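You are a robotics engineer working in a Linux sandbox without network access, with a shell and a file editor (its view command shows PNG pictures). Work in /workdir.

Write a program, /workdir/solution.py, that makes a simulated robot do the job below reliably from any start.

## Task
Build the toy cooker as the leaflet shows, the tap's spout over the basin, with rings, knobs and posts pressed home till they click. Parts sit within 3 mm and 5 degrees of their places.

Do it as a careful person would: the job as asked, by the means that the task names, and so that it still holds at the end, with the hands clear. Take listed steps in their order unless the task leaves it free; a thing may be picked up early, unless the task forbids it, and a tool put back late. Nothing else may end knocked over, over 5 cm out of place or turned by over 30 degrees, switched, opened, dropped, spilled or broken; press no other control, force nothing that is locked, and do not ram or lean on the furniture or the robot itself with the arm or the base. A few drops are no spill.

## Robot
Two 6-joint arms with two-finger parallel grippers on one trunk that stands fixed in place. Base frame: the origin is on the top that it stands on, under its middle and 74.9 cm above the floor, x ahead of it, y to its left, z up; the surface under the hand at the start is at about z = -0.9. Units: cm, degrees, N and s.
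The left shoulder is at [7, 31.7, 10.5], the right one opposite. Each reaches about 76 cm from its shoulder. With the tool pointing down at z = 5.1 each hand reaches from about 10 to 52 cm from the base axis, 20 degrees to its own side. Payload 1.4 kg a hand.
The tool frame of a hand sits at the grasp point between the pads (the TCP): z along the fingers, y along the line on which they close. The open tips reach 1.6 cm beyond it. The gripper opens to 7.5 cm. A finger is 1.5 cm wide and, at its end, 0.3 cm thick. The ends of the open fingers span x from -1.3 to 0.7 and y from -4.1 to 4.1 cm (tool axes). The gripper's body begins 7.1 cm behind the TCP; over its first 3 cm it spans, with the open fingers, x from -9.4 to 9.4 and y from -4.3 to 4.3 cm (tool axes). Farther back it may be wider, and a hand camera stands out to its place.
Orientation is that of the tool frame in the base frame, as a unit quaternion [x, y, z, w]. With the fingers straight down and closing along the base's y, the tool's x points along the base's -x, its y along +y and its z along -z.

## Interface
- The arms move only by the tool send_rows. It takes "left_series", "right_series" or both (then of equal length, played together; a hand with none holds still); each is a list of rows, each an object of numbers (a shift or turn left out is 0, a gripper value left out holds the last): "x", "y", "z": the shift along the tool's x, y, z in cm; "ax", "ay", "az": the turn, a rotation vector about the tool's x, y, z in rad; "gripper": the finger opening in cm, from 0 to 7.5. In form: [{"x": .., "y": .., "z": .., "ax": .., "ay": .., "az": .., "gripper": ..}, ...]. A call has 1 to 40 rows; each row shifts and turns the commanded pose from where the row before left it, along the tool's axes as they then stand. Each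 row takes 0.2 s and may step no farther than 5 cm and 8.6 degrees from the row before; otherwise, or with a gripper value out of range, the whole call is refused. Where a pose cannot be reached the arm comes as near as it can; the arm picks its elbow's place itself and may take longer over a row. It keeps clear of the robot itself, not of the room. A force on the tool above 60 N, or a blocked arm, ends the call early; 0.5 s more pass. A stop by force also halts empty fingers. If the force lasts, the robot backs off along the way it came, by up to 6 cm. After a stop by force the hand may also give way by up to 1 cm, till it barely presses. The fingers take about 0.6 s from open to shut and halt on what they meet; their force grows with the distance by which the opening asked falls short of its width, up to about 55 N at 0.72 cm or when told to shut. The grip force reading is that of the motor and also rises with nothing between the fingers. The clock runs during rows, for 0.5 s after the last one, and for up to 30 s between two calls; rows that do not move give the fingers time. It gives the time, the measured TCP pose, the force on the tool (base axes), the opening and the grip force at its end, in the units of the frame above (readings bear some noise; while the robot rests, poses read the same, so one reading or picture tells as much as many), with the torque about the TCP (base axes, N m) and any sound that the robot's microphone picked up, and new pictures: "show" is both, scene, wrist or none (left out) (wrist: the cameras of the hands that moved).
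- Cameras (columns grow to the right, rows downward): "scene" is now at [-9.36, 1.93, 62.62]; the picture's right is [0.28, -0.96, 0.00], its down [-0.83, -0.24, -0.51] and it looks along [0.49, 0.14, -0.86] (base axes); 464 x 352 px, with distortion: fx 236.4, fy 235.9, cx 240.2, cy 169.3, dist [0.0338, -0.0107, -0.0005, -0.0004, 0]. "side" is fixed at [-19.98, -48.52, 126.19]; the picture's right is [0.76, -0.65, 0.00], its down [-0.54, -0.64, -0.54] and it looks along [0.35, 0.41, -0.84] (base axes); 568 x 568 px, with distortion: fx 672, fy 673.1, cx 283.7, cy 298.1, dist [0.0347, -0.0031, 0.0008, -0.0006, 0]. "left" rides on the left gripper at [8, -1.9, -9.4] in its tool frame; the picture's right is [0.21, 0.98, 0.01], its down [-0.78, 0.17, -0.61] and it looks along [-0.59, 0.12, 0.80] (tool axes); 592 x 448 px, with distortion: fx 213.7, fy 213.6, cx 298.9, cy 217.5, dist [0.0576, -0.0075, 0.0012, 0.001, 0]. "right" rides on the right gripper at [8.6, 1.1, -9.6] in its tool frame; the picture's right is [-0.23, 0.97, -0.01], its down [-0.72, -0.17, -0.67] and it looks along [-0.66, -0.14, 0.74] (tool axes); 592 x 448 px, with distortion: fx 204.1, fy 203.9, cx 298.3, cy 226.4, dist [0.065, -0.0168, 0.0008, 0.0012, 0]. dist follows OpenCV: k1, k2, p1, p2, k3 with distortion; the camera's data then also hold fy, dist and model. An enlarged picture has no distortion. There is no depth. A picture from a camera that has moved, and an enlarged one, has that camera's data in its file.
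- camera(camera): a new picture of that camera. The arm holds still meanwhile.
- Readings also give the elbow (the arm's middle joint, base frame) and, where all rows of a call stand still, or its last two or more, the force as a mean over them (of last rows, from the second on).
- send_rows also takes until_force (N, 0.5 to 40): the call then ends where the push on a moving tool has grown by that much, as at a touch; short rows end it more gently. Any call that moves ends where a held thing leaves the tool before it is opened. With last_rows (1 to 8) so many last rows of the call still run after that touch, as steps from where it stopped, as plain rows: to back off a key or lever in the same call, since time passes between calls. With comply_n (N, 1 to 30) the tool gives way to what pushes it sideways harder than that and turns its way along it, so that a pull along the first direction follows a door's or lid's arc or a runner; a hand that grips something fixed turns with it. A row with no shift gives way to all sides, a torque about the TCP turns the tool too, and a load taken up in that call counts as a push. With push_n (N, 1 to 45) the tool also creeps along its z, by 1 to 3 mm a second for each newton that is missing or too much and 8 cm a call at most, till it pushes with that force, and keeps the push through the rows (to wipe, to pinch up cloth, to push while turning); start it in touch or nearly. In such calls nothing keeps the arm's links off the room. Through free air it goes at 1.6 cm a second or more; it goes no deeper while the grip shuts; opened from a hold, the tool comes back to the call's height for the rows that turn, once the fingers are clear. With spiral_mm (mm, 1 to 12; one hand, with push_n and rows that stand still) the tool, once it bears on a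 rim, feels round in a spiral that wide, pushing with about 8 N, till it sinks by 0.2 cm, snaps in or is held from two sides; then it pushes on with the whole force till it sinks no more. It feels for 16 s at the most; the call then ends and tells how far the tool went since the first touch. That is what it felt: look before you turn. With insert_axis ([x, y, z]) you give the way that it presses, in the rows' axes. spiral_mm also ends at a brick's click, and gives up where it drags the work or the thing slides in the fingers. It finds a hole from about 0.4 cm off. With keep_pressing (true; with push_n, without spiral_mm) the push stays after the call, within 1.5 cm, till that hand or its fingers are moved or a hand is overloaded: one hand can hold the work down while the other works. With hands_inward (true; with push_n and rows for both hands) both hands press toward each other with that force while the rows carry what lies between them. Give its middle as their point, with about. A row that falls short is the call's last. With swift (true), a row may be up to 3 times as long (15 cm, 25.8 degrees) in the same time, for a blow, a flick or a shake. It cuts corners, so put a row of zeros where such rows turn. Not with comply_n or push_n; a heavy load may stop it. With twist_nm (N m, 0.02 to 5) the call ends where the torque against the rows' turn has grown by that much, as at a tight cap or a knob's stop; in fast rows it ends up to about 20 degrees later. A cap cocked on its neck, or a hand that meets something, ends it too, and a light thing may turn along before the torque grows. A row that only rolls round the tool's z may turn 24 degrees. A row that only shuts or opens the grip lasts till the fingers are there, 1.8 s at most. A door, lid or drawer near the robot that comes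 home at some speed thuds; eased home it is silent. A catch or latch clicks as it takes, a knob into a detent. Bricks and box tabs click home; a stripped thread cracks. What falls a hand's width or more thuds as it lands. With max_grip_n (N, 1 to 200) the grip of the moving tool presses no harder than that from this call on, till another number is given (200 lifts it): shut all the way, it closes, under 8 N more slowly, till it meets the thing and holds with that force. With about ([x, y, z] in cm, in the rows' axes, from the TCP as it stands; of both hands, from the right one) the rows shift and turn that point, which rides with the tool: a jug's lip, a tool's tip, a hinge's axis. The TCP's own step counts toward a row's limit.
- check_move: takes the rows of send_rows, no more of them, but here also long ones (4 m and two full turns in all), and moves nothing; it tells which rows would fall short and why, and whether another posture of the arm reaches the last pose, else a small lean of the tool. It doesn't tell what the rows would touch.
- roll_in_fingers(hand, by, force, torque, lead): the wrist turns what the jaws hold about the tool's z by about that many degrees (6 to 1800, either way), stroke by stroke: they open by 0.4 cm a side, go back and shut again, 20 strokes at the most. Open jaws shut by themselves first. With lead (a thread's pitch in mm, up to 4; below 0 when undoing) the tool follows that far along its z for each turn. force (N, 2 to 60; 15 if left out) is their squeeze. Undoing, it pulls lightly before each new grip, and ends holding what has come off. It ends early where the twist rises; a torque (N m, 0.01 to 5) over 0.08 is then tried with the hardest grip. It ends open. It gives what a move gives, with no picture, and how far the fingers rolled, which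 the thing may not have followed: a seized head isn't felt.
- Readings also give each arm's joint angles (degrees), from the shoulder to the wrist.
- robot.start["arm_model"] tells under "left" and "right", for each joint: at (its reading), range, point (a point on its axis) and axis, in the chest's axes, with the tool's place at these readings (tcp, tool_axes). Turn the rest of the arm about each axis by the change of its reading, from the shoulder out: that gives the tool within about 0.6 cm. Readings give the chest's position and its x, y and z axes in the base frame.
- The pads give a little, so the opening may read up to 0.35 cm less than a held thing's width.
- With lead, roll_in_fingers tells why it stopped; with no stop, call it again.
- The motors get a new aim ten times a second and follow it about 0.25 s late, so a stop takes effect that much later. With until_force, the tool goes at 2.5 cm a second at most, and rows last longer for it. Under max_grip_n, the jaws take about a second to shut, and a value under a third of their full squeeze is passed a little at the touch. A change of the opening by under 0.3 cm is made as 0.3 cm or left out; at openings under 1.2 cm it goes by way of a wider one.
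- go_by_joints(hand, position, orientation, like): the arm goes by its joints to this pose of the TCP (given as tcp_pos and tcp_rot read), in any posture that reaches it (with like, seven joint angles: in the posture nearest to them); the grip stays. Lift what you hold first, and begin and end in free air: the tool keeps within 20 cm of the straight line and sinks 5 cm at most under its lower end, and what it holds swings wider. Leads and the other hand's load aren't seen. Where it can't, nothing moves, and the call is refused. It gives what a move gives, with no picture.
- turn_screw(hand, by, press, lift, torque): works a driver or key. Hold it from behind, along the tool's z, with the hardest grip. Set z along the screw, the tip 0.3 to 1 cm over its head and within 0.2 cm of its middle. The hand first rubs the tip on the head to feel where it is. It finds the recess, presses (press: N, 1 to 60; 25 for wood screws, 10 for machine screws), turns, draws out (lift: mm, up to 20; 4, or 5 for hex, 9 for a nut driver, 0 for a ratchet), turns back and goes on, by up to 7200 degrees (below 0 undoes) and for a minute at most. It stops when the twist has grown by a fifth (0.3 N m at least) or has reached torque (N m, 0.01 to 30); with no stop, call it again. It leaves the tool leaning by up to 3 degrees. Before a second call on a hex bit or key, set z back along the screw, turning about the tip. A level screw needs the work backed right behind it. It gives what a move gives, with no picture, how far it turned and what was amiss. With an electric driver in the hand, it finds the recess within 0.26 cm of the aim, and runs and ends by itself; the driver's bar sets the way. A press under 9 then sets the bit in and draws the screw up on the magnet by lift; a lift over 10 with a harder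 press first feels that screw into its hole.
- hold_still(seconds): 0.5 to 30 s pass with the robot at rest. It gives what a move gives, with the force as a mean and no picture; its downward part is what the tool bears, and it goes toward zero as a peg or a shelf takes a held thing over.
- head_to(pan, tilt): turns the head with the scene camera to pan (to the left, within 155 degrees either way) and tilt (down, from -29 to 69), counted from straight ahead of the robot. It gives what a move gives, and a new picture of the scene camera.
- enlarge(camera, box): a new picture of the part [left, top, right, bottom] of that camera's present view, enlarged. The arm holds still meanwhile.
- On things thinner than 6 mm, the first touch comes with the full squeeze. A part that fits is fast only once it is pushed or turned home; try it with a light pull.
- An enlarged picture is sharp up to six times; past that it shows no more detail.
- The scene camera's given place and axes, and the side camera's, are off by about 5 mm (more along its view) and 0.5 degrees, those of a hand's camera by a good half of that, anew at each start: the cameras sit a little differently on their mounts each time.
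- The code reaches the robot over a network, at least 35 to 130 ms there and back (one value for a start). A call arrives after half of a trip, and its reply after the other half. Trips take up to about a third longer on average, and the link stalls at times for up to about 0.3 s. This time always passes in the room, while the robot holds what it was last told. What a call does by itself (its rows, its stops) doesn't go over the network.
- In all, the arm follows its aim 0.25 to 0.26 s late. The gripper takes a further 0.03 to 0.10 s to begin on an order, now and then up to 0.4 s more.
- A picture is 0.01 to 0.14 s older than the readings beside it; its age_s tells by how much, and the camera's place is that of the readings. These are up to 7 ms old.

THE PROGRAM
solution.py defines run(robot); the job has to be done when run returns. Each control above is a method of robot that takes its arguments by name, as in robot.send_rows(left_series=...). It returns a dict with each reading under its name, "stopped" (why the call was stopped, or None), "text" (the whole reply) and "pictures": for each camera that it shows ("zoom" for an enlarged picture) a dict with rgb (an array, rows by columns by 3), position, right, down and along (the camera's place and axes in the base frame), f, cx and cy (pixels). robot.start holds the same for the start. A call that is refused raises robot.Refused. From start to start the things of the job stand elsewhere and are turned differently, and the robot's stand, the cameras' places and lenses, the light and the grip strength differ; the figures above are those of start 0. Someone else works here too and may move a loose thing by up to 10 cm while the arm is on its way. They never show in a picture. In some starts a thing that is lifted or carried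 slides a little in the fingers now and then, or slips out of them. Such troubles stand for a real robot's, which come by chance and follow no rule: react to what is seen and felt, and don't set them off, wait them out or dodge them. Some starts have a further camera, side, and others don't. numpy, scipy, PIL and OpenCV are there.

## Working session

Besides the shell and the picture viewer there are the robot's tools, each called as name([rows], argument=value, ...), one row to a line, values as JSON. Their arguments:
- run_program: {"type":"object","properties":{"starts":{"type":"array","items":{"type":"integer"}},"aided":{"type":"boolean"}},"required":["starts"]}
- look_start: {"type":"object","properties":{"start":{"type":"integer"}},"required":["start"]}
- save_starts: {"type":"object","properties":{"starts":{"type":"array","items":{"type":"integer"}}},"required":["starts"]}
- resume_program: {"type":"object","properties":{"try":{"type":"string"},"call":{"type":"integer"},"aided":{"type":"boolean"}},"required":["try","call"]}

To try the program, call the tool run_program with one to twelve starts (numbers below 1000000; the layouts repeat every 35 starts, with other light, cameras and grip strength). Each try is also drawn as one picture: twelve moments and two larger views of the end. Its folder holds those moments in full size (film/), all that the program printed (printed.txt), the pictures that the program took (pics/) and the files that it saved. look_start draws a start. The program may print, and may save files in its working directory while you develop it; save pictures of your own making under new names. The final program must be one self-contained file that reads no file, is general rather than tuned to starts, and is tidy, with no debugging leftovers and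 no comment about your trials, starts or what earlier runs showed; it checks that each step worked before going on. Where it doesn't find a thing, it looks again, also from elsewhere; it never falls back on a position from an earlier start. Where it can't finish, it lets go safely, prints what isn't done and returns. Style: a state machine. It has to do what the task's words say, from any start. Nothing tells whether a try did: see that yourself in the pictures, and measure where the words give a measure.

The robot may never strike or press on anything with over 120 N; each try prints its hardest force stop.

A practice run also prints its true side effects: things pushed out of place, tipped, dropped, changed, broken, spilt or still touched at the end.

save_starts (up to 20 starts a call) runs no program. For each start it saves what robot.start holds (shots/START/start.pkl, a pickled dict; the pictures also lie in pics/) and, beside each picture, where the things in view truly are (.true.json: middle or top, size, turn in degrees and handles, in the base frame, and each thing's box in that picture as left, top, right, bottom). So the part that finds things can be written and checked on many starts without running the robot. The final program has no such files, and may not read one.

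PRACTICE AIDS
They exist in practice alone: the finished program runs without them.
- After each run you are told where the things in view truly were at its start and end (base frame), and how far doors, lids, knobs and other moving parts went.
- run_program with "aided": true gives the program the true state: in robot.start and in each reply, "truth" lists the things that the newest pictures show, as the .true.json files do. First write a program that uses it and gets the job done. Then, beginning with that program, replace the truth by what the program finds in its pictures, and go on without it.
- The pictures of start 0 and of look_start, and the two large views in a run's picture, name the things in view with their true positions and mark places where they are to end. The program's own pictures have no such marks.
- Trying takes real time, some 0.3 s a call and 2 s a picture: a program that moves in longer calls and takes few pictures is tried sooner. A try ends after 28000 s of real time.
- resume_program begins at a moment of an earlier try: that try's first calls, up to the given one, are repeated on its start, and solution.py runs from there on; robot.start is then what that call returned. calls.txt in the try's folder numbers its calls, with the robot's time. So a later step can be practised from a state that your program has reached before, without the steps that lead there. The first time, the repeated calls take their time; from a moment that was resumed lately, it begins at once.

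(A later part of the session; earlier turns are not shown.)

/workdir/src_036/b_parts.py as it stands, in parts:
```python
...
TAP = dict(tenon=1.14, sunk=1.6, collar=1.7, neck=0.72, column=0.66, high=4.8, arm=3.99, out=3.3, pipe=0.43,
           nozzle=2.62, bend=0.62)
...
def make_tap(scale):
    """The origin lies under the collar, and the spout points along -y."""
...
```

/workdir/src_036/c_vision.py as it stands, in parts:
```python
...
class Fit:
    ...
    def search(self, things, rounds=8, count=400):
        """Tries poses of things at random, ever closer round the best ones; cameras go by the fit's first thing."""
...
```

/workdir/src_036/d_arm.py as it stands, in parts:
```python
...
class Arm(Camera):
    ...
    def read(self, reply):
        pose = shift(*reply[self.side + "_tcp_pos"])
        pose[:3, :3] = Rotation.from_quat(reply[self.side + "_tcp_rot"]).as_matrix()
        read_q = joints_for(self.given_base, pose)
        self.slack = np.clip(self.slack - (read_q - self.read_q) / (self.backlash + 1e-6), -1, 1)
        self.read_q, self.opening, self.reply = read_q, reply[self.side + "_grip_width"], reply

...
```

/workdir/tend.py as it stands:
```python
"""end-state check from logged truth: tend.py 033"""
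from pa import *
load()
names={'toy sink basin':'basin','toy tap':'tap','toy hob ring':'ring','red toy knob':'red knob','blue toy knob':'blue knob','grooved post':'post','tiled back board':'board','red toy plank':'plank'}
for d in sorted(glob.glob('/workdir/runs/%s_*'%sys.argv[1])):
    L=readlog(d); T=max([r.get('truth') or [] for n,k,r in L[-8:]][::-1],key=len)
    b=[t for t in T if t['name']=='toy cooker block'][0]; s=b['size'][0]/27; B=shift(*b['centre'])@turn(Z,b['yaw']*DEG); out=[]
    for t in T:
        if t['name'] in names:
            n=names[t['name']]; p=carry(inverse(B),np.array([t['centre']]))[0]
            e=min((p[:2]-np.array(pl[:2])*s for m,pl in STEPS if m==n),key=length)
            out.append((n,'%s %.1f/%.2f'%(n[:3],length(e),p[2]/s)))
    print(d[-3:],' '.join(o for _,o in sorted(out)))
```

run_program(starts=[216,222,223,224,225,226,227,228,229,230,231,232], aided=true)

```text
start 216: the program ran to its end; ended at 1373 s after 866 calls; force stops 0; side effects: none; picture: runs/036_start216/film.png
truly, at the start (base frame, cm): toy cooker block middle [27.4, -5.1, 3.3], turned -102.0 degrees; toy sink basin middle [31.5, -30.6, 0.6], turned -109.0 degrees; toy tap middle [38.3, 12.6, 0.2], turned -40.0 degrees; tiled back board middle [44.6, 28.2, 5.3], turned 62.0 degrees; red toy plank middle [43.6, -26.4, 0.1], turned -104.0 degrees; toy hob ring middle [17.2, -35.0, 0.1], turned -42.0 degrees; toy hob ring middle [15.2, -46.3, 0.1], turned 125.0 degrees; red toy knob middle [-3.4, -18.9, 0.3], turned -82.0 degrees; red toy knob middle [42.7, 6.4, 0.3], turned -148.0 degrees; blue toy knob middle [9.8, -9.9, 0.3], turned -4.0 degrees; grooved post middle [44.1, 38.4, 7.3], turned 62.0 degrees; grooved post middle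 [35.8, 22.9, 7.3], turned 62.0 degrees; parts rest middle [42.0, 29.6, 0.4], turned -118.0 degrees; leaflet middle [61.6, -16.6, 11.7], turned -96.0 degrees; ball of twine middle [70.5, 40.7, 2.8], turned -92.0 degrees; pencil case middle [50.0, -66.3, 2.4], turned -133.0 degrees
truly, at the end (base frame, cm): toy cooker block middle [27.4, -5.1, 3.3], turned -102.0 degrees; toy sink basin middle [25.2, -12.0, 5.5], turned -70.0 degrees; toy tap middle [28.5, -12.7, 7.7], turned -102.0 degrees; tiled back board middle [34.3, -6.5, 11.4], turned 78.0 degrees; red toy plank middle [34.4, -6.5, 17.7], turned -102.0 degrees; toy hob ring middle [28.1, -3.1, 6.8], turned -10.0 degrees; toy hob ring middle [29.5, 3.8, 6.8], turned -67.0 degrees; red toy knob middle [21.7, -1.8, 7.1], turned -95.0 degrees; red toy knob middle [23.1, 5.1, 7.1], turned -144.0 degrees; blue toy knob middle [19.8, -10.9, 7.1], turned 62.0 degrees; grooved post middle [36.8, 5.4, 11.2], turned 77.0 degrees; grooved post middle [31.9, -18.5, 11.2], turned 80.0 degrees
take: the right arm has fallen short of its aim
The cooker is built.

start 222: the program ran to its end; ended at 1224 s after 823 calls; force stops 0; side effects: none; picture: runs/036_start222/film.png
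truly, at the start (base frame, cm): toy cooker block middle [30.3, -4.2, 2.9], turned 79.0 degrees; toy sink basin middle [32.6, -30.8, 0.4], turned -171.0 degrees; toy tap middle [16.3, 24.0, 0.0], turned 122.0 degrees; tiled back board middle [41.6, 27.1, 4.9], turned 93.0 degrees; red toy plank middle [39.9, -46.5, -0.1], turned 73.0 degrees; toy hob ring middle [23.5, -35.3, -0.1], turned -13.0 degrees; toy hob ring middle [15.4, -53.0, -0.1], turned -151.0 degrees; red toy knob middle [21.3, -43.2, 0.1], turned -25.0 degrees; red toy knob middle [17.1, -22.5, 0.1], turned -119.0 degrees; blue toy knob middle [44.6, -11.2, 0.1], turned -42.0 degrees; grooved post middle [36.3, 35.2, 6.8], turned 93.0 degrees; grooved post middle [37.3, 18.5, 6.8], turned 93.0 degrees; parts rest middle [39.0, 27.0, 0.2], turned -87.0 degrees; leaflet middle [62.4, -16.5, 12.0], turned -99.0 degrees; pencil case middle [53.3, -66.2, 2.4], turned -115.0 degrees; ball of twine middle [77.9, 39.2, 2.6], turned -56.0 degrees
truly, at the end (base frame, cm): toy cooker block middle [30.3, -4.2, 2.9], turned 79.0 degrees; toy sink basin middle [32.3, 2.4, 5.1], turned -1.0 degrees; toy tap middle [29.2, 3.0, 7.1], turned 78.0 degrees; tiled back board middle [23.6, -2.9, 10.7], turned 79.0 degrees; red toy plank middle [23.7, -2.9, 16.7], turned -102.0 degrees; toy hob ring middle [29.6, -6.1, 6.3], turned 51.0 degrees; toy hob ring middle [28.3, -12.7, 6.3], turned -43.0 degrees; red toy knob middle [34.4, -13.9, 6.5], turned 54.0 degrees; red toy knob middle [35.7, -7.3, 6.5], turned -101.0 degrees; blue toy knob middle [37.5, 1.4, 6.5], turned -54.0 degrees; grooved post middle [25.9, 8.5, 10.4], turned 78.0 degrees; grooved post middle [21.4, -14.3, 10.4], turned 79.0 degrees
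take: the basin has moved
The cooker is built.

start 223: the program ran to its end; ended at 1215 s after 862 calls; force stops 0; side effects: none; picture: runs/036_start223/film.png
truly, at the start (base frame, cm): toy cooker block middle [26.0, 7.8, 3.0], turned 24.0 degrees; toy sink basin middle [11.4, -17.2, 0.4], turned -126.0 degrees; toy tap middle [28.5, 38.3, -0.1], turned 12.0 degrees; tiled back board middle [47.6, 34.5, 4.9], turned 82.0 degrees; red toy plank middle [42.8, -26.8, -0.1], turned -105.0 degrees; toy hob ring middle [49.2, -31.5, -0.2], turned -99.0 degrees; toy hob ring middle [27.9, -33.0, -0.2], turned -144.0 degrees; red toy knob middle [28.9, -22.9, 0.1], turned 105.0 degrees; red toy knob middle [37.4, -23.4, 0.1], turned 3.0 degrees; blue toy knob middle [26.6, -15.8, 0.1], turned 88.0 degrees; grooved post middle [44.2, 43.7, 6.9], turned 82.0 degrees; grooved post middle [41.8, 26.6, 6.9], turned 82.0 degrees; parts rest middle [45.2, 34.8, 0.2], turned -98.0 degrees; leaflet middle [65.8, -6.0, 12.7], turned -93.0 degrees; pencil case middle [65.0, -57.6, 1.9], turned -71.0 degrees
truly, at the end (base frame, cm): toy cooker block middle [25.4, 4.2, 3.0], turned 82.0 degrees; toy sink basin middle [27.0, 11.1, 5.1], turned -56.0 degrees; toy tap middle [23.8, 11.6, 7.3], turned 82.0 degrees; tiled back board middle [18.5, 5.2, 10.9], turned -98.0 degrees; red toy plank middle [18.5, 5.2, 17.1], turned -98.0 degrees; toy hob ring middle [23.9, -4.6, 6.4], turned -32.0 degrees; toy hob ring middle [24.8, 2.2, 6.4], turned -92.0 degrees; red toy knob middle [30.2, -5.5, 6.7], turned 111.0 degrees; red toy knob middle [31.2, 1.3, 6.7], turned 25.0 degrees; blue toy knob middle [32.4, 10.4, 6.7], turned 110.0 degrees; grooved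 post middle [16.9, -6.7, 10.6], turned -98.0 degrees; grooved post middle [20.2, 17.0, 10.6], turned 82.0 degrees
The cooker is built.

start 224: the program ran to its end; ended at 1665 s after 1136 calls; force stops 0; side effects: none; picture: runs/036_start224/film.png
truly, at the start (base frame, cm): toy cooker block middle [29.8, 12.3, 3.6], turned 28.0 degrees; toy sink basin middle [35.8, -30.2, 1.1], turned 127.0 degrees; toy tap middle [15.5, 34.8, 0.7], turned 38.0 degrees; tiled back board middle [37.5, 42.1, 5.5], turned 107.0 degrees; red toy plank middle [44.7, -21.8, 0.7], turned 6.0 degrees; toy hob ring middle [13.5, -10.3, 0.6], turned 129.0 degrees; toy hob ring middle [36.6, -8.2, 0.6], turned -24.0 degrees; red toy knob middle [48.1, -5.3, 0.8], turned 132.0 degrees; red toy knob middle [16.7, -28.7, 0.8], turned 69.0 degrees; blue toy knob middle [19.1, -19.1, 0.8], turned -121.0 degrees; grooved post middle [30.6, 48.5, 7.3], turned -76.0 degrees; grooved post middle [35.4, 32.9, 7.3], turned 107.0 degrees; parts rest middle [35.0, 41.3, 0.9], turned -73.0 degrees; leaflet middle [64.6, 15.3, 12.9], turned -80.0 degrees; pencil case middle [67.2, -33.4, 3.0], turned -34.0 degrees
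truly, at the end (base frame, cm): toy cooker block middle [29.8, 12.3, 3.6], turned 29.0 degrees; toy sink basin middle [36.0, 15.1, 5.6], turned -122.0 degrees; toy tap middle [34.5, 17.7, 7.7], turned 30.0 degrees; tiled back board middle [26.6, 18.1, 11.1], turned 28.0 degrees; red toy plank middle [26.6, 18.1, 17.0], turned 29.0 degrees; toy hob ring middle [28.0, 11.7, 6.9], turned -173.0 degrees; toy hob ring middle [22.2, 8.5, 6.9], turned 20.0 degrees; red toy knob middle [30.9, 6.4, 7.1], turned -169.0 degrees; red toy knob middle [25.1, 3.2, 7.1], turned 97.0 degrees; blue toy knob middle [38.4, 10.5, 7.1], turned -93.0 degrees; grooved post middle [16.7, 12.7, 10.9], turned -151.0 degrees; grooved post middle [36.6, 23.6, 10.9], turned 28.0 degrees
place: out of the right arm's reach
place: out of the right arm's reach
take: the basin is not where it was
place: stopped in row 6 (right hand): the held thing left the tool; the commanded pose is now the measured 
The cooker is built.

start 225: the program ran to its end; ended at 1431 s after 905 calls; force stops 0; side effects: none; picture: runs/036_start225/film.png
truly, at the start (base frame, cm): toy cooker block middle [30.4, 15.6, 3.2], turned -96.0 degrees; toy sink basin middle [14.6, -9.6, 0.7], turned 85.0 degrees; toy tap middle [13.0, 44.7, 0.2], turned -6.0 degrees; tiled back board middle [45.8, 51.9, 5.2], turned 91.0 degrees; red toy plank middle [41.8, -12.2, 0.2], turned -93.0 degrees; toy hob ring middle [9.8, 4.8, 0.1], turned -96.0 degrees; toy hob ring middle [25.7, -33.4, 0.1], turned 76.0 degrees; red toy knob middle [41.6, -28.7, 0.4], turned 96.0 degrees; red toy knob middle [33.8, -6.2, 0.4], turned -63.0 degrees; blue toy knob middle [58.5, -15.7, 0.4], turned -144.0 degrees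; grooved post middle [41.0, 60.4, 7.1], turned 91.0 degrees; grooved post middle [41.3, 43.3, 7.1], turned 92.0 degrees; parts rest middle [43.4, 51.9, 0.5], turned -89.0 degrees; pencil case middle [63.0, -33.7, 2.2], turned -54.0 degrees; leaflet middle [66.8, 17.1, 12.9], turned -102.0 degrees
truly, at the end (base frame, cm): toy cooker block middle [30.1, 15.8, 3.2], turned -52.0 degrees; toy sink basin middle [33.9, 9.9, 5.4], turned 168.0 degrees; toy tap middle [36.5, 11.9, 7.5], turned -52.0 degrees; tiled back board middle [35.5, 20.1, 11.1], turned -52.0 degrees; red toy plank middle [35.6, 20.1, 17.2], turned 128.0 degrees; toy hob ring middle [24.9, 23.0, 6.6], turned -88.0 degrees; toy hob ring middle [29.1, 17.6, 6.6], turned -155.0 degrees; red toy knob middle [24.1, 13.7, 6.9], turned 165.0 degrees; red toy knob middle [19.9, 19.1, 6.9], turned -99.0 degrees; blue toy knob middle [29.7, 6.6, 6.9], turned -151.0 degrees; grooved post middle [42.9, 10.8, 10.9], turned -51.0 degrees; grooved post middle [28.2, 29.4, 10.9], turned 128.0 degrees
The cooker is built.

start 226: the program ran to its end; ended at 1246 s after 864 calls; force stops 0; side effects: none; picture: runs/036_start226/film.png
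truly, at the start (base frame, cm): toy cooker block middle [30.9, 11.8, 3.6], turned -2.0 degrees; toy sink basin middle [23.2, -15.9, 1.0], turned 134.0 degrees; toy tap middle [58.7, 28.2, 0.6], turned -52.0 degrees; tiled back board middle [41.4, 39.4, 5.5], turned 58.0 degrees; red toy plank middle [32.4, -39.5, 0.5], turned -106.0 degrees; toy hob ring middle [13.8, -8.3, 0.5], turned 37.0 degrees; toy hob ring middle [35.7, -6.4, 0.5], turned 163.0 degrees; red toy knob middle [46.3, -22.7, 0.7], turned -85.0 degrees; red toy knob middle [25.7, -29.5, 0.7], turned -165.0 degrees; blue toy knob middle [32.9, -21.2, 0.7], turned -107.0 degrees; grooved post middle [42.1, 49.1, 7.5], turned 58.0 degrees; grooved post middle [32.9, 34.6, 7.5], turned 60.0 degrees; parts rest middle [39.4, 40.7, 0.8], turned -122.0 degrees; leaflet middle [55.0, 0.1, 12.0], turned -107.0 degrees; pencil case middle [57.2, -59.5, 2.8], turned -92.0 degrees
truly, at the end (base frame, cm): toy cooker block middle [30.9, 11.8, 3.6], turned -2.0 degrees; toy sink basin middle [37.9, 11.1, 5.7], turned 177.0 degrees; toy tap middle [38.0, 14.2, 7.9], turned 0.0 degrees; tiled back board middle [31.0, 18.8, 11.5], turned -2.0 degrees; red toy plank middle [31.0, 18.8, 17.6], turned -1.0 degrees; toy hob ring middle [22.0, 12.4, 7.0], turned 66.0 degrees; toy hob ring middle [28.9, 12.2, 7.0], turned -67.0 degrees; red toy knob middle [28.7, 5.8, 7.3], turned -26.0 degrees; red toy knob middle [21.9, 6.0, 7.3], turned -91.0 degrees; blue toy knob middle [37.8, 5.6, 7.3], turned -64.0 degrees; grooved post middle [19.2, 19.1, 11.2], turned -2.0 degrees; grooved post middle [42.9, 18.5, 11.2], turned -2.0 degrees
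take: the fingers do not get down to the ring
The cooker is built.

start 227: the program ran to its end; ended at 1187 s after 825 calls; force stops 0; side effects: none; picture: runs/036_start227/film.png
truly, at the start (base frame, cm): toy cooker block middle [29.0, -17.6, 3.3], turned 174.0 degrees; toy sink basin middle [26.1, -77.1, 0.9], turned -69.0 degrees; toy tap middle [37.9, 0.7, 0.5], turned 93.0 degrees; tiled back board middle [26.9, 7.1, 5.1], turned 108.0 degrees; red toy plank middle [46.0, -56.1, 0.5], turned -85.0 degrees; toy hob ring middle [25.8, -50.8, 0.4], turned -11.0 degrees; toy hob ring middle [52.9, -59.1, 0.4], turned -159.0 degrees; red toy knob middle [44.0, -29.7, 0.6], turned 12.0 degrees; red toy knob middle [22.7, -32.9, 0.6], turned -100.0 degrees; blue toy knob middle [12.3, -57.4, 0.6], turned 39.0 degrees; grooved post middle [20.3, 13.3, 6.9], turned 108.0 degrees; grooved post middle [25.3, -1.8, 6.9], turned 108.0 degrees; ball of twine middle [51.4, 29.4, 3.1], turned -92.0 degrees; leaflet middle [60.1, -23.0, 12.3], turned -69.0 degrees; parts rest middle [24.8, 6.4, 0.7], turned -72.0 degrees
truly, at the end (base frame, cm): toy cooker block middle [28.9, -17.6, 3.3], turned 174.0 degrees; toy sink basin middle [22.5, -16.4, 5.3], turned 30.0 degrees; toy tap middle [22.2, -19.4, 7.3], turned 175.0 degrees; tiled back board middle [28.2, -24.0, 10.6], turned -6.0 degrees; red toy plank middle [28.2, -24.0, 16.3], turned -6.0 degrees; toy hob ring middle [37.1, -18.7, 6.5], turned 57.0 degrees; toy hob ring middle [30.8, -18.1, 6.5], turned -120.0 degrees; red toy knob middle [31.4, -12.2, 6.7], turned 81.0 degrees; red toy knob middle [37.7, -12.9, 6.7], turned -1.0 degrees; blue toy knob middle [23.0, -11.4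, 6.7], turned -177.0 degrees; grooved post middle [17.3, -22.9, 10.4], turned -5.0 degrees; grooved post middle [39.3, -25.1, 10.4], turned -6.0 degrees
The cooker is built.

start 228: the program ran to its end; ended at 1909 s after 1209 calls; force stops 0; side effects: none; picture: runs/036_start228/film.png
truly, at the start (base frame, cm): toy cooker block middle [24.4, 29.9, 3.7], turned -93.0 degrees; toy sink basin middle [26.8, -6.4, 1.0], turned 24.0 degrees; toy tap middle [50.1, 46.2, 0.6], turned -21.0 degrees; tiled back board middle [29.2, 59.1, 5.8], turned 66.0 degrees; red toy plank middle [39.9, -3.9, 0.5], turned -98.0 degrees; toy hob ring middle [16.2, -4.9, 0.4], turned 112.0 degrees; toy hob ring middle [46.9, 33.8, 0.4], turned -145.0 degrees; red toy knob middle [14.0, -18.4, 0.7], turned 60.0 degrees; red toy knob middle [27.4, 9.5, 0.7], turned 85.0 degrees; blue toy knob middle [17.6, 4.1, 0.7], turned -128.0 degrees; grooved post middle [28.5, 69.3, 7.9], turned 66.0 degrees; grooved post middle [21.0, 52.9, 7.9], turned 66.0 degrees; pencil case middle [63.7, -26.9, 2.7], turned -82.0 degrees; leaflet middle [67.7, 26.1, 13.7], turned -95.0 degrees; parts rest middle [26.8, 60.2, 0.8], turned -114.0 degrees
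truly, at the end (base frame, cm): toy cooker block middle [32.9, 26.4, 3.7], turned -151.0 degrees; toy sink basin middle [26.2, 23.4, 6.0], turned 68.0 degrees; toy tap middle [27.8, 20.4, 8.2], turned -151.0 degrees; tiled back board middle [36.5, 20.1, 12.1], turned 29.0 degrees; red toy plank middle [36.4, 20.1, 18.5], turned 29.0 degrees; toy hob ring middle [34.9, 27.2, 7.3], turned -174.0 degrees; toy hob ring middle [41.2, 30.7, 7.3], turned -145.0 degrees; red toy knob middle [31.7, 33.0, 7.6], turned 150.0 degrees; red toy knob middle [37.9, 36.6, 7.6], turned -139.0 degrees; blue toy knob middle [23.3, 28.4, 7.6], turned -158.0 degrees; grooved post middle [47.4, 26.2, 11.8], turned 29.0 degrees; grooved post middle [25.6, 14.0, 11.8], turned 29.0 degrees
arrange: the block is not where it was
The cooker is built.

start 229: the program ran to its end; ended at 1163 s after 807 calls; force stops 0; side effects: none; picture: runs/036_start229/film.png
truly, at the start (base frame, cm): toy cooker block middle [25.4, 26.0, 3.3], turned -80.0 degrees; toy sink basin middle [28.4, -4.9, 0.8], turned 161.0 degrees; toy tap middle [42.4, 46.9, 0.4], turned -59.0 degrees; tiled back board middle [22.8, 54.3, 5.2], turned -92.0 degrees; red toy plank middle [42.4, -9.8, 0.3], turned -52.0 degrees; toy hob ring middle [56.6, -3.2, 0.3], turned 107.0 degrees; toy hob ring middle [19.8, 4.3, 0.3], turned 84.0 degrees; red toy knob middle [6.1, 7.1, 0.5], turned 104.0 degrees; red toy knob middle [24.3, -22.9, 0.5], turned 45.0 degrees; blue toy knob middle [18.9, -6.7, 0.5], turned 137.0 degrees; grooved post middle [18.6, 62.8, 7.1], turned 88.0 degrees; grooved post middle [18.0, 46.1, 7.1], turned 88.0 degrees; leaflet middle [61.2, 29.3, 13.5], turned -87.0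 degrees; parts rest middle [20.5, 54.4, 0.6], turned -92.0 degrees; pencil case middle [71.5, -22.6, 2.5], turned -55.0 degrees
truly, at the end (base frame, cm): toy cooker block middle [32.7, 22.3, 3.3], turned -21.0 degrees; toy sink basin middle [38.9, 19.3, 5.4], turned -160.0 degrees; toy tap middle [40.0, 22.2, 7.5], turned -20.0 degrees; tiled back board middle [35.1, 28.6, 11.0], turned 159.0 degrees; red toy plank middle [35.1, 28.7, 17.0], turned -21.0 degrees; toy hob ring middle [24.7, 25.7, 6.7], turned 175.0 degrees; toy hob ring middle [31.0, 23.3, 6.7], turned 122.0 degrees; red toy knob middle [22.5, 20.0, 6.9], turned -97.0 degrees; red toy knob middle [28.7, 17.5, 6.9], turned 114.0 degrees; blue toy knob middle [37.0, 14.3, 6.9], turned 131.0 degrees; grooved post middle [24.3, 32.8, 10.8], turned -21.0 degrees; grooved post middle [46.0, 24.5, 10.8], turned -21.0 degrees
The cooker is built.

start 230: the program ran to its end; ended at 1396 s after 934 calls; force stops 0; side effects: none; picture: runs/036_start230/film.png
truly, at the start (base frame, cm): toy cooker block middle [23.5, -23.2, 3.5], turned 112.0 degrees; toy sink basin middle [48.0, -9.0, 0.9], turned 7.0 degrees; toy tap middle [38.3, -7.5, 0.5], turned -163.0 degrees; tiled back board middle [26.6, 10.5, 5.5], turned 59.0 degrees; red toy plank middle [49.6, -32.2, 0.4], turned -88.0 degrees; toy hob ring middle [20.3, -51.4, 0.4], turned -133.0 degrees; toy hob ring middle [38.9, -53.1, 0.4], turned -42.0 degrees; red toy knob middle [38.6, -41.9, 0.6], turned 103.0 degrees; red toy knob middle [21.9, -43.2, 0.6], turned -60.0 degrees; blue toy knob middle [13.1, -55.3, 0.6], turned 74.0 degrees; grooved post middle [27.1, 20.3, 7.4], turned 59.0 degrees; grooved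 post middle [18.2, 5.5, 7.4], turned 59.0 degrees; parts rest middle [24.5, 11.8, 0.7], turned -121.0 degrees; ball of twine middle [64.4, 36.5, 3.0], turned -95.0 degrees; leaflet middle [63.1, -9.5, 12.3], turned -78.0 degrees
truly, at the end (base frame, cm): toy cooker block middle [31.5, -15.4, 3.5], turned 66.0 degrees; toy sink basin middle [34.9, -9.1, 5.7], turned 13.0 degrees; toy tap middle [32.0, -7.8, 7.8], turned 66.0 degrees; tiled back board middle [25.1, -12.5, 11.4], turned 66.0 degrees; red toy plank middle [25.1, -12.5, 17.6], turned 66.0 degrees; toy hob ring middle [27.6, -23.4, 6.9], turned -53.0 degrees; toy hob ring middle [30.4, -17.1, 6.9], turned 23.0 degrees; red toy knob middle [33.4, -26.0, 7.2], turned 123.0 degrees; red toy knob middle [36.2, -19.7, 7.2], turned -9.0 degrees; blue toy knob middle [39.9, -11.4, 7.2], turned 155.0 degrees; grooved post middle [30.0, -1.6, 11.2], turned 67.0 degrees; grooved post middle [20.3, -23.4, 11.2], turned 67.0 degrees
take: the basin is not where it was
The cooker is built.

start 231: the program ran to its end; ended at 1343 s after 923 calls; force stops 0; side effects: none; picture: runs/036_start231/film.png
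truly, at the start (base frame, cm): toy cooker block middle [27.8, 6.9, 3.2], turned 10.0 degrees; toy sink basin middle [15.8, -20.9, 0.8], turned -52.0 degrees; toy tap middle [28.0, 60.2, 0.3], turned -7.0 degrees; tiled back board middle [30.6, 43.0, 5.0], turned -89.0 degrees; red toy plank middle [44.9, -14.5, 0.3], turned -80.0 degrees; toy hob ring middle [23.0, -33.3, 0.2], turned 158.0 degrees; toy hob ring middle [11.5, -9.4, 0.2], turned 171.0 degrees; red toy knob middle [52.1, -11.0, 0.5], turned -47.0 degrees; red toy knob middle [30.4, -6.2, 0.5], turned 154.0 degrees; blue toy knob middle [39.6, -25.9, 0.5], turned 167.0 degrees; grooved post middle [26.1, 50.9, 6.8], turned -89.0 degrees; grooved post middle [26.4, 35.0, 6.8], turned -89.0 degrees; leaflet middle [56.4, 27.2, 12.0], turned -70.0 degrees; parts rest middle [28.3, 43.0, 0.6], turned -89.0 degrees; pencil case middle [71.2, -35.5, 2.4], turned -94.0 degrees
truly, at the end (base frame, cm): toy cooker block middle [27.8, 6.9, 3.2], turned 10.0 degrees; toy sink basin middle [34.4, 7.5, 5.2], turned -117.0 degrees; toy tap middle [33.8, 10.5, 7.1], turned 11.0 degrees; tiled back board middle [26.6, 13.3, 10.5], turned -170.0 degrees; red toy plank middle [26.6, 13.3, 16.2], turned -170.0 degrees; toy hob ring middle [19.7, 5.7, 6.3], turned -97.0 degrees; toy hob ring middle [25.9, 6.9, 6.3], turned -149.0 degrees; red toy knob middle [20.7, -0.1, 6.6], turned 8.0 degrees; red toy knob middle [27.0, 1.1, 6.6], turned 166.0 degrees; blue toy knob middle [35.3, 2.6, 6.6], turned -93.0 degrees; grooved post middle [37.5, 15.3, 10.3], turned -170.0 degrees; grooved post middle [15.8, 11.3, 10.3], turned -169.0 degrees
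place: stopped in row 7 (left hand): the held thing left the tool; the commanded pose is now the measured o
The cooker is built.

start 232: the program ran to its end; ended at 1167 s after 773 calls; force stops 0; side effects: none; picture: runs/036_start232/film.png
truly, at the start (base frame, cm): toy cooker block middle [23.5, 4.6, 3.0], turned -78.0 degrees; toy sink basin middle [54.7, -22.4, 0.4], turned -128.0 degrees; toy tap middle [41.4, 16.5, -0.1], turned -157.0 degrees; tiled back board middle [43.5, 37.7, 5.0], turned 92.0 degrees; red toy plank middle [45.6, -17.2, -0.1], turned -79.0 degrees; toy hob ring middle [16.1, -26.3, -0.2], turned -11.0 degrees; toy hob ring middle [41.9, 5.7, -0.2], turned -89.0 degrees; red toy knob middle [38.7, -30.7, 0.1], turned 68.0 degrees; red toy knob middle [3.1, -8.8, 0.1], turned -13.0 degrees; blue toy knob middle [27.5, -29.7, 0.1], turned 68.0 degrees; grooved post middle [38.4, 46.2, 7.0], turned 92.0 degrees; grooved post middle [39.2, 28.7, 7.0], turned 92.0 degrees; parts rest middle [41.0, 37.6, 0.2], turned -88.0 degrees; leaflet middle [62.0, 7.1, 12.3], turned -81.0 degrees; pencil case middle [63.7, -50.0, 2.1], turned -144.0 degrees; ball of twine middle [57.7, 63.4, 2.5], turned -16.0 degrees
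truly, at the end (base frame, cm): toy cooker block middle [23.5, 4.6, 3.0], turned -78.0 degrees; toy sink basin middle [24.4, -2.6, 5.2], turned -61.0 degrees; toy tap middle [27.6, -1.9, 7.4], turned -78.0 degrees; tiled back board middle [30.4, 6.1, 11.1], turned -78.0 degrees; red toy plank middle [30.5, 6.0, 17.4], turned -78.0 degrees; toy hob ring middle [23.4, 6.6, 6.5], turned -29.0 degrees; toy hob ring middle [21.9, 13.5, 6.5], turned -107.0 degrees; red toy knob middle [17.0, 5.3, 6.8], turned 95.0 degrees; red toy knob middle [15.6, 12.1, 6.8], turned -1.0 degrees; blue toy knob middle [18.9, -3.8, 6.8], turned 95.0 degrees; grooved post middle [33.0, -5.8, 10.9], turned -77.0 degrees; grooved post middle [27.9, 17.9, 10.9], turned 102.0 degrees
The cooker is built.
```

```bash
cd /workdir && python3 tend.py 036 2>&1 | tail -14; for s in 224 226 228 231; do echo "=== $s"; grep -v '== \|confirm\|review\|  look' runs/036_start$s/notes.txt | grep -B5 -A3 'TROUBLE' | sed 's/  */ /g; s/\[ /[/g' | cut -c1-130; done
```

```text
216 bas 0.1/2.12 blu 0.0/3.66 boa 0.1/7.81 pla 0.1/13.89 pos 0.1/7.62 pos 0.1/7.62 red 0.1/3.66 red 0.1/3.66 rin 0.1/3.38 rin 0.1/3.38 tap 1.5/4.24
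222 bas 0.1/2.23 blu 0.1/3.65 boa 0.0/7.92 pla 0.1/14.01 pos 0.0/7.61 pos 0.1/7.61 red 0.0/3.65 red 0.1/3.65 rin 0.0/3.45 rin 0.1/3.45 tap 1.5/4.26
223 bas 0.0/2.08 blu 0.0/3.66 boa 0.0/7.81 pla 0.0/13.95 pos 0.1/7.52 pos 0.1/7.52 red 0.1/3.66 red 0.1/3.66 rin 0.0/3.36 rin 0.0/3.36 tap 1.4/4.25
224 bas 0.1/2.08 blu 0.1/3.65 boa 0.0/7.82 pla 0.0/13.97 pos 0.1/7.61 pos 0.1/7.61 red 0.1/3.65 red 0.1/3.65 rin 0.1/3.44 rin 0.1/3.44 tap 1.4/4.27
225 bas 0.1/2.19 blu 0.0/3.69 boa 0.1/7.87 pla 0.1/13.95 pos 0.1/7.67 pos 0.1/7.67 red 0.0/3.69 red 0.1/3.69 rin 0.0/3.39 rin 0.1/3.39 tap 1.4/4.28
226 bas 0.2/2.08 blu 0.1/3.67 boa 0.2/7.84 pla 0.2/13.90 pos 0.1/7.54 pos 0.2/7.54 red 0.0/3.67 red 0.1/3.67 rin 0.0/3.38 rin 0.1/3.38 tap 1.4/4.27
227 bas 0.1/2.14 blu 0.1/3.64 boa 0.0/7.82 pla 0.0/13.93 pos 0.1/7.61 pos 0.1/7.61 red 0.0/3.64 red 0.1/3.64 rin 0.1/3.43 rin 0.1/3.43 tap 1.2/4.29
228 bas 0.1/2.17 blu 0.0/3.68 boa 0.1/7.93 pla 0.1/13.97 pos 0.1/7.65 pos 0.1/7.65 red 0.0/3.68 red 0.1/3.68 rin 0.1/3.40 rin 0.1/3.40 tap 1.5/4.25
229 bas 0.0/2.14 blu 0.0/3.67 boa 0.0/7.85 pla 0.1/13.96 pos 0.0/7.64 pos 0.1/7.64 red 0.1/3.67 red 0.1/3.67 rin 0.0/3.46 rin 0.1/3.46 tap 1.4/4.28
230 bas 0.1/2.18 blu 0.0/3.66 boa 0.1/7.81 pla 0.1/13.95 pos 0.1/7.62 pos 0.1/7.62 red 0.0/3.66 red 0.0/3.66 rin 0.0/3.36 rin 0.0/3.36 tap 1.4/4.25
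231 bas 0.0/2.13 blu 0.1/3.63 boa 0.1/7.79 pla 0.1/13.87 pos 0.0/7.58 pos 0.1/7.58 red 0.1/3.63 red 0.1/3.63 rin 0.0/3.31 rin 0.1/3.31 tap 1.2/4.16
232 bas 0.0/2.14 blu 0.1/3.69 boa 0.1/7.87 pla 0.1/13.99 pos 0.0/7.67 pos 0.1/7.67 red 0.0/3.69 red 0.1/3.69 rin 0.0/3.40 rin 0.1/3.40 tap 1.5/4.27
=== 224
[185 120] enter [0.05 0.02 -0.53 0.16 -0.24 0.09] 0.55 [0. 0. 1.]
[185 120] lower [0.05 0.02 1.2 0.16 -0.24 0.09] 0.55 [0. 0. 1.]
[186 120] lower [0.05 0.05 1.13 0.23 -0.66 0.06] 1.27 [-0.4 0.7 3.3]
[187 120] lower [-0.02 -0.09 0.97 -0.15 -0.54 -0.36] 1.85 [-0.4 -1.8 4.5]
[192 121] measure q 0.77 0.73 n 228 193 blk [0.02 -0.01 -0.02 0. -0.02 -0.02] part [0.07 0.08 0.06 4.8 -3.71 -0.05]
[196 121] TROUBLE out of the right arm's reach
[211 122] measure q 0.79 0.63 n 420 248 blk [-0.1 0.04 0.04 -0.02 -0.03 0.02] part [-0.04 -0.12 -0.17 -1.98 0.83 -0.03]
[211 122] TROUBLE out of the right arm's reach
[238 169] CHOSE basin 4.3 right 5 home tilt 40
[241 169] locate basin q 0.02 c -0.14 [0.3 0.19 0.09 0. 0. 0. ] ['0.02']
[241 169] locate basin q 0.09 c 0.65 [4.07 6.59 0.25 0. 0. 0. ] ['0.09']
[241 169] locate basin q 0.02 c -0.13 [0.27 0.26 0.1 0. 0. 0. ] ['0.02']
[241 169] TROUBLE the basin is not where it was
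[258 170] recall basin 0.00
[259 170] FOUND basin [61.29 -15.72 1.26] 0.83 [0. 0. 1.] table
[259 219] CHOSE basin 4.9 right 6 home tilt 46
--
[363 228] locate tap q 0.61 c 0.90 [0.15 -0.03 0.07 0. 0. 0.58] ['0.72']
[367 228] locate tap q 0.71 c 0.38 [-0.08 -0.02 0.04 -0. -0. 0.37] ['0.73']
[371 228] at grasp [-0. 0.1 0.11 -0.15 0.05 -0.01]
[372 228] width 4.05 4.22 [0.11 0.12 0.1 -0.14 0.18 -0.02]
[375 228] STOPPED stopped in row 6 (right hand): the held thing left the tool; the commanded pose is now the measured one
[375 228] TROUBLE stopped in row 6 (right hand): the held thing left the tool; the commanded pose is now the measured one
[391 229] recall tap 0.00
[392 229] recall tap 0.00
[393 233] FOUND tap [42.5 -4.88 2.08] 0.67 [-0.01 -1. -0.04] table
=== 226
[273 106] CHOSE ring 2.4 left 1 home tilt 8
[276 106] locate ring q 0.75 c 0.65 [0.15 0.32 -0.05 0. 0. 0. ] ['0.75']
[279 107] locate ring q 0.04 c 0.11 [0.15 1.14 0.03 0. 0. 0. ] ['0.04']
[279 107] locate ring q 0.68 c 0.47 [2.68 4.25 0.06 0. 0. 0. ] ['0.68']
[283 107] at grasp [-0.2 -0.42 -0.95 0.82 -1.12 0. ]
[283 107] TROUBLE the fingers do not get down to the ring
[301 108] recall ring 0.27
[302 108] FOUND ring [40.23 0.62 0.55] 0.68 [0. 0. 1.] table
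[304 109] CHOSE ring 2.2 left 0 home tilt 0
=== 228
[273 144] FOUND rest [26.66 60.3 0.71] 0.53 [0. 0. 1.] table
[273 145] STAND [0. -8.] -0 0.06013995657658702 0 []
[278 145] locate block q 0.03 c 0.95 [-0.54 -0.4 -0.03 0. 0. 0.82] ['0.03']
[278 146] locate block q 0.13 c 0.93 [-2.86 -0.91 -0.04 0. 0. 0.17] ['0.13']
[278 146] locate block q 0.03 c 0.94 [-0.29 -0.36 0.09 0. 0. 0.15] ['0.03']
[278 146] TROUBLE the block is not where it was
[297 147] recall block 0.05
[298 147] FOUND block [21.15 22.22 3.77] 0.79 [0. 0. 1.] table
[298 197] STAND [12. 4.] -60 6.073977982795819 0 ['ring', 'red knob']
=== 231
[165 48] measure q 0.74 0.53 n 172 98 blk [0.05 -0.06 0. -0.01 -0.01 0.01] part [0.22 0.02 0.07 0.35 -1.74 0.03]
[165 48] measure q 0.74 0.60 n 172 96 blk [0.05 -0.06 0. -0.01 -0.01 0.01] part [0.39 -0.03 -0.54 0.56 -2.83 2.97]
[171 50] measure q 0.78 0.57 n 140 106 blk [-0.01 -0.02 0. 0.02 -0.01 0.08] part [-0.14 -0.05 -0.06 -0.2 2.3 0.16]
[171 50] measure q 0.78 0.74 n 140 98 blk [-0.01 -0.02 0. 0.02 -0.01 0.08] part [-0.07 -0.08 -0.29 0.05 1.43 4.42]
[172 50] STOPPED stopped in row 7 (left hand): the held thing left the tool; the commanded pose is now the measured one
[172 50] TROUBLE stopped in row 7 (left hand): the held thing left the tool; the commanded pose is now the measured one
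[198 51] recall tap 0.00
[199 51] recall tap 0.27
[204 59] FOUND tap [37.58 11.94 6.46] 0.49 [1. 0.01 -0.07] table
```

```bash
cd /workdir && sed -n '/^def make_tap/,/^def make_ring/p' src/b_parts.py; ./py <<'E'
import glob,re,collections
st=collections.defaultdict(list)
for f in sorted(glob.glob('/workdir/runs/0[23]*/notes.txt')):
    run=f.split('/')[-2]
    if run<'026' or run[:3] in('034','035'): continue
    L=open(f).read().split('\n'); cur=None
    for i,l in enumerate(L):
        m=re.search(r'CHOSE ([a-z ]+) [\d.]+ \w+ (\d+) (\w+) tilt (\d+)',l)
        if m: cur=m
        m=re.search(r'\] width ([\d.]+) ([\d.]+)',l)
        if m and cur and cur[1]=='tap':
            res='ok'
            for k in L[i+1:]:
                if 'TROUBLE' in k: res=run[:3]+'/'+run[9:]+':'+k.split('TROUBLE')[1][:48]; break
                if '== SURVEY' in k or '== CHECK' in k: break
            w=float(m[2]); st[(round(w*1.0),)].append((res,cur[2],cur[3],m[1],m[2])); cur=None
for k,v in sorted(st.items()):
    print(k,len(v),[x for x in v if x[0]!='ok'])
E
```

```text
def make_tap(scale):
    """The origin lies under the collar, and the spout points along -y."""
    d, kind = TAP, Kind("tap", "metal", scale, 1, TAP["sunk"], 0.7, squeeze=35)
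    kind.cuboid(CHAMFER - d["sunk"], 0, d["tenon"], d["tenon"], 0.2)
    kind.rectangle(0, 0, -d["sunk"], *[d["tenon"] - 2 * CHAMFER] * 2, 0.2)
    kind.cuboid(0, d["neck"], d["collar"], d["collar"], 0.35)
    kind.cylinder(d["neck"], d["high"], d["column"], 14)
    kind.circle(0, 0, d["high"], d["column"] - 0.05, 14)
    bend = [(0, d["bend"] * (1 - np.sin(a)) - d["out"], d["arm"] - d["bend"] * (1 - np.cos(a)))
            for a in np.arange(0, 91, 30) * DEG]
    pipe = [(0, -d["column"], d["arm"]), *bend, (0, -d["out"], d["nozzle"])]
    for a, b, count in zip(pipe, pipe[1:], (8, 1, 1, 1, 3)):
        kind.tube(a, b, d["pipe"], count)
    kind.circle(0, -d["out"], d["nozzle"], d["pipe"], 8)
    kind.bulk(0, -d["out"] / 2, d["arm"] - 0.3, d["arm"] + 0.3, 0.55, d["out"] - 0.3)
    kind.bulk(0, -d["out"], d["nozzle"], d["arm"] - 0.3, 2 * d["pipe"], 2 * d["pipe"], 8)
    span, sides = d["column"] + d["out"] + d["pipe"], (turn(Y, 93 * DEG), turn(Y, -93 * DEG))
    for lie, flip in itertools.product(sides, (0, 180)):
        downhill = lie[2, 0] * (1 if flip else -1)

        def add(point, swing, tilt, width, cost, skew=None):
            beyond = (0.75 * scale - 0.25 - 0.7 * abs(np.sin(tilt * DEG))) / np.cos(tilt * DEG)
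            kind.grasp(point, swing + flip, tilt, beyond, width, cost, lie, skew)

        for tilt in (0, 15, -15) + ((28, 36, 41, 45, 48, -28) if downhill < 0 else (-22, -27, -31, -33, -35, 30, 42)):
            add((0, d["column"] - span / 2, 3.1 if tilt < -20 else 2.8), 0, tilt, span, 1.0)
        for tilt in (0, 20, 38, -20):
            add((0, 0, -0.7), 0, tilt, 0.6 * d["tenon"] + 0.4 * d["collar"], 2.0, turn(Z, 20 * DEG))
            add((0, 0, 1.8), 0, tilt, 2 * d["column"], 2.0, turn(Z, 20 * DEG))
            add((0, 0.2 - d["out"], 3.55), 90, tilt, d["arm"] + d["pipe"] - d["nozzle"], 2.5, turn(Z, 20 * DEG))
    for swing, tilt in grid((90, -90), (0, 12, 24, 36, 46, 52, 58, 75, 93, 110, -12, -24, -36, -45, -60, -93, -110)):
        kind.grasp((0, 0, 3.2), swing, tilt, 0.8 if abs(tilt) < 50 else 0.3, 2 * d["column"], min((tilt / 30) ** 2, 3))
    for swing, tilt in grid((0, 180), (0, 8, 16, 26, -12)):
        kind.grasp((0, d["column"] - span / 2, 3.0), swing, tilt, 1.4, span, 0.8 + (tilt / 30) ** 2)
        kind.grasp((0, 0, 3.0), swing + 90, tilt, 1.4, 2 * d["column"], 0.5 + (tilt / 30) ** 2)
    return kind.finish(*sides, turn(X, 52 * DEG), turn(X, -93 * DEG))


def make_post(scale):
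    d, kind = POST, Kind("post", "wood", scale, 2, POST["sunk"], clicks=True)
    kind.cuboid(CHAMFER, d["shoulder"], d["long"], d["wide"], 0.35)
    kind.rectangle(0, 0, 0, d["long"] - 2 * CHAMFER, d["wide"] - 2 * CHAMFER, 0.5)
    for x, y in grid((-d["long"] / 2, d["long"] / 2), (-d["groove"] / 2, d["groove"] / 2)):
        kind.line((x, y, d["sunk"]), (x, y, d["shoulder"]), 20)
        kind.line((x, y, d["sunk"]), (x, 0, d["sunk"]), 3)
    kind.cylinder(d["shoulder"], d["high"] - CHAMFER, d["pin"], 3)
    kind.circle(0, 0, d["high"], d["pin"] - CHAMFER, 10)
    tilts = 0, 10, 18, 25, 32, 40, 48, 56, 66, 74, 82, 125, -20, -35, -45, -60, -90
    for swing, tilt, z in grid((0, 90), tilts, (11.3, 9.3, 7)):
        kind.grasp((0, 0, z), swing, tilt, 1.3 if abs(tilt) < 42 else 0.4, d["long"] if swing else d["wide"],
                   min((tilt / 35) ** 2, 5.5) + swing / 120 + (0.4 if z > 11 else 0))
    return kind.finish(turn(X, np.pi / 2), ON_ITS_SIDE, UPRIGHT)


def make_board(scale):
    d, kind = BOARD, Kind("board", "teal", scale, 2, POST["shoulder"] - POST["sunk"], 1.5)
    kind.headroom = (POST["high"] - POST["shoulder"]) * scale + 0.7      # it has to pass between the posts' pins
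    kind.cuboid(0, d["high"] - d["bevel"] / 2, d["long"] - d["bevel"], d["thick"] - d["bevel"], 0.55)
    for x, tilt, deep in grid(np.arange(-4, 5) * 2.4, (20, 27, 34, 41, 48, 55, 62, -25, -35, -45), (1.0, 2.0, 3.0)):
        kind.grasp((x, 0, d["high"] - deep), 0, tilt, 1.2, d["thick"], (tilt / 45) ** 2 + (x / 6) ** 2 + 0.6 / deep,
                   skew=turn(X, 3.5 * DEG) if abs(x) < 5 and 30 < tilt < 50 else None)
    return kind.finish(turn(X, np.pi / 2))


def make_plank(scale):
    d, kind = PLANK, Kind("plank", "red", scale, 2, POST["high"] - POST["shoulder"])
    kind.cuboid(0, d["high"], d["long"], d["wide"], 0.5)
    for name, (x, _, _) in STEPS:
        if name == "post":
            kind.circle(x, 0, d["high"], d["hole"], 14)
    for x, tilt in grid((-7, -3.5, 0, 3.5), (0, 10, 17, 24, 31, 38, 45, -15, -25, -34)):
        tip, cost = (0.3 + 0.7 * abs(np.sin(tilt * DEG))) / scale, (tilt / 30) ** 2 + (x / 4) ** 2
        kind.grasp((x, 0, tip), 0, tilt, 0, d["wide"], cost)
        kind.grasp((x, 0, tip + 0.4), 0, tilt, 0, d["wide"], cost + 1, skew=turn(X, 7 * DEG))
    return kind.finish(UPRIGHT)


def make_rest(scale):
    d, kind = REST, Kind("rest", "grey", scale)
    kind.cuboid(0, d["high"], d["long"], d["wide"], 0.7)
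    kind.rectangle(0, d["post_y"], d["high"], 1.25, 1.25, 0.3)
    for x in -d["post_x"], d["post_x"]:
        kind.rectangle(x, d["post_y"], d["high"], POST["long"] + d["play"], POST["wide"] + d["play"], 0.33)
    return kind.finish(UPRIGHT)


def make_leaflet(scale):
    """A card folded to a roof whose ridge runs along x; the printed side faces -y."""
    d, kind = LEAFLET, Kind("leaflet", "grey", scale)
    for x, z in grid((-0.5, 0.5), (0, 1)):
        foot, ridge = (x * d["long"], -d["deep"] / 2, 0), (x * d["long"], 0, d["high"])
        kind.line(foot, ridge, 12)
        kind.line((0, *(ridge if z else foot)[1:]), ridge if z else foot, 16)
    for low in np.arange(8) / 8:
        kind.bulk(0, 0, low * d["high"], (low + 1 / 8) * d["high"], d["long"], (1 - low) * d["deep"])
    kind.finish(UPRIGHT)
    face = scale * np.array([[d["long"], 0, 0], [0, d["deep"] / 2, d["high"]], [0, -d["deep"] / 2, 0]])
    kind.skin = grid(np.linspace(-0.46, 0.46, 10), (0.04, 0.15, 0.3, 0.5), [1]) @ face
    kind.skin = np.vstack([kind.skin, kind.skin * (0.8, 1, 0)])         # the card also hides the table under it
    kind.skirt = np.vstack([grid(np.linspace(-0.5, 0.5, 10), [-0.07], [1]),
                            grid((-0.55, 0.55), (0.03, 0.15, 0.3), [1])]) @ face
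    kind.solids = []
    return kind


def make_kinds(scale):
    kinds = [make(scale) for make in (make_block, make_rest, make_basin, make_tap, make_ring, make_post,
                                      make_board, make_plank)]
    return {kind.name: kind for kind in kinds + [make_knob(scale, "red"), make_knob(scale, "blue")]}
(1,) 43 [('033/156: the fingers did not get hold of the tap', '77', 'table', '1.78', '1.33')]
(2,) 4 []
(4,) 57 [('033/149: the fingers did not get hold of the tap', '53', 'socket', '1.19', '4.20'), ('036/224: stopped in row 6 (right hand): the held thing l', '53', 'socket', '4.05', '4.22'), ('036/231: stopped in row 7 (left hand): the held thing le', '53', 'home', '3.8', '4.11')]
(5,) 19 []
```

```bash
cd /workdir && ./py <<'E'
from pa import *
import glob,re,collections
st=collections.defaultdict(list); k=make_tap(1.0)
for f in sorted(glob.glob('/workdir/runs/0[23]*/notes.txt')):
    run=f.split('/')[-2]
    if run<'031': continue
    L=open(f).read().split('\n'); cur=None
    for i,l in enumerate(L):
        m=re.search(r'CHOSE ([a-z ]+) [\d.]+ \w+ (\d+) (\w+) tilt (\d+)',l)
        if m: cur=m
        m=re.search(r'\[(\d+) \d+\] width ([\d.]+) ([\d.]+)',l)
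        if m and cur and cur[1]=='tap':
            res=''
            for x in L[i+1:]:
                if 'DROP' in x: break
                if 'TROUBLE' in x: res='!!'+run[:3]+'/'+run[9:]+':'+m[1]; break
                if '== SURVEY' in x or '== CHECK' in x: break
            if float(m[3])>3.5: st[int(cur[2])].append('%.2f(%.1f)%s'%(float(m[2])-float(m[3]),float(m[3]),res)); cur=None
for g,v in sorted(st.items()):
    G_=k.grasps[g]; print(g,'z',G_[:3,2].round(2),'x',G_[:3,0].round(2),G_[:3,3].round(1),' '.join(v))
print(TAP)
E
./mc 3 400 036_start231:163,164,169
```

```text
0 z [1.   0.   0.05] x [ 0.05  0.   -1.  ] [-1.1 -1.5  2.7] -0.17(4.2) -0.17(4.2)
1 z [0.95 0.   0.31] x [ 0.31  0.   -0.95] [-1.2 -1.5  2.4] -0.16(4.1) -0.18(4.6) -0.13(4.4) -0.19(4.1) -0.18(4.6) -0.12(4.1) -0.15(4.4) -0.14(4.5)
2 z [ 0.98  0.   -0.21] x [-0.21  0.   -0.98] [-1.2 -1.5  3.1] -0.15(4.6) -0.13(4.4) -0.16(4.2)
3 z [ 0.95  0.   -0.33] x [-0.33  0.   -0.95] [-1.3 -1.5  3.5] -0.18(4.6)
4 z [ 0.91  0.   -0.41] x [-0.41  0.   -0.91] [-1.3 -1.5  3.7] -0.18(4.3) -0.17(4.1) -0.16(4.3) -0.17(4.2) -0.16(4.3)
5 z [ 0.88  0.   -0.47] x [-0.47  0.   -0.88] [-1.3 -1.5  3.8] -0.16(4.3) -0.12(4.1)
6 z [ 0.87  0.   -0.5 ] x [-0.5   0.   -0.87] [-1.3 -1.5  3.8] -0.16(4.4) -0.18(4.3)
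7 z [ 0.85  0.   -0.53] x [-0.53  0.   -0.85] [-1.3 -1.5  3.9] -0.14(4.4) -0.14(4.5) -0.35(4.2) -0.18(4.4) -0.17(4.4) -0.16(4.5) -0.17(4.5) -0.20(4.4) -0.17(4.5)
8 z [0.84 0.   0.54] x [ 0.54  0.   -0.84] [-1.2 -1.5  2. ] -0.17(4.1) -0.16(4.6) -0.15(4.1) -0.12(4.1)
9 z [0.71 0.   0.71] x [ 0.71  0.   -0.71] [-1.1 -1.5  1.7] -0.16(4.6)
46 z [1.   0.   0.05] x [-0.05 -0.    1.  ] [-1.1 -1.5  2.7] -0.10(4.2) -0.15(4.5) -0.12(4.4) -0.14(4.4) -0.12(4.3)
47 z [ 0.98  0.   -0.21] x [ 0.21 -0.    0.98] [-1.2 -1.5  3.1] -0.13(4.3) -0.20(4.4) -0.12(4.3)
49 z [ 0.91  0.   -0.42] x [ 0.42 -0.    0.91] [-1.3 -1.5  3.4] -0.14(4.4) -0.16(4.4)
50 z [ 0.84  0.   -0.54] x [ 0.54 -0.    0.84] [-1.3 -1.5  3.6] -0.18(4.4) -0.15(4.4) -0.13(4.6)
51 z [ 0.79  0.   -0.62] x [ 0.62 -0.    0.79] [-1.2 -1.5  3.8] -0.20(4.4) -0.17(4.1) -0.15(4.1) -0.17(4.2) -0.12(4.1)
52 z [ 0.74  0.   -0.67] x [ 0.67 -0.    0.74] [-1.2 -1.5  3.9] -0.16(4.2) -0.13(4.4) -0.15(4.4)
53 z [ 0.71  0.   -0.71] x [ 0.71 -0.    0.71] [-1.2 -1.5  4. ] -0.18(4.7) -0.14(4.1) -0.23(4.1) -0.19(4.6) -0.15(4.5) -3.01(4.2)!!033/149:216 -0.17(4.4) -0.22(4.4) -0.18(4.3) -0.20(4.6) -0.32(4.1) -0.14(4.4) -0.33(4.1) -0.18(4.5) -0.13(4.3) -0.14(4.7) -0.12(4.1) -0.25(4.3) -0.17(4.2)!!036/224:372 -0.16(4.4) -0.15(4.7) -0.15(4.3) -0.31(4.1)!!036/231:158
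95 z [-0.84  0.   -0.54] x [-0.54  0.    0.84] [ 1.3 -1.5  3.6] -0.41(4.1)
96 z [-0.79  0.   -0.62] x [-0.62  0.    0.79] [ 1.2 -1.5  3.8] -0.19(4.3)
97 z [-0.74  0.   -0.67] x [-0.67  0.    0.74] [ 1.2 -1.5  3.9] -0.14(4.7)
218 z [ 0.14  0.   -0.99] x [-0.99  0.   -0.14] [-0.  -1.5  3.2] -0.19(4.4) -0.19(4.2) -0.15(4.4) -0.17(4.2) -0.15(4.3)
220 z [ 0.28  0.   -0.96] x [-0.96  0.   -0.28] [-0.1 -1.5  3.2] -0.14(4.3) -0.16(4.5) -0.16(4.3)
226 z [-0.  0. -1.] x [ 1. -0. -0.] [ 0.  -1.5  3.2] -0.20(4.4) -0.12(4.6) -0.16(4.6) -0.10(4.2)
228 z [-0.14  0.   -0.99] x [ 0.99 -0.   -0.14] [ 0.  -1.5  3.2] -0.19(4.7)
{'tenon': 1.14, 'sunk': 1.6, 'collar': 1.7, 'neck': 0.72, 'column': 0.66, 'high': 4.8, 'arm': 3.99, 'out': 3.3, 'pipe': 0.43, 'nozzle': 2.62, 'bend': 0.62}
```

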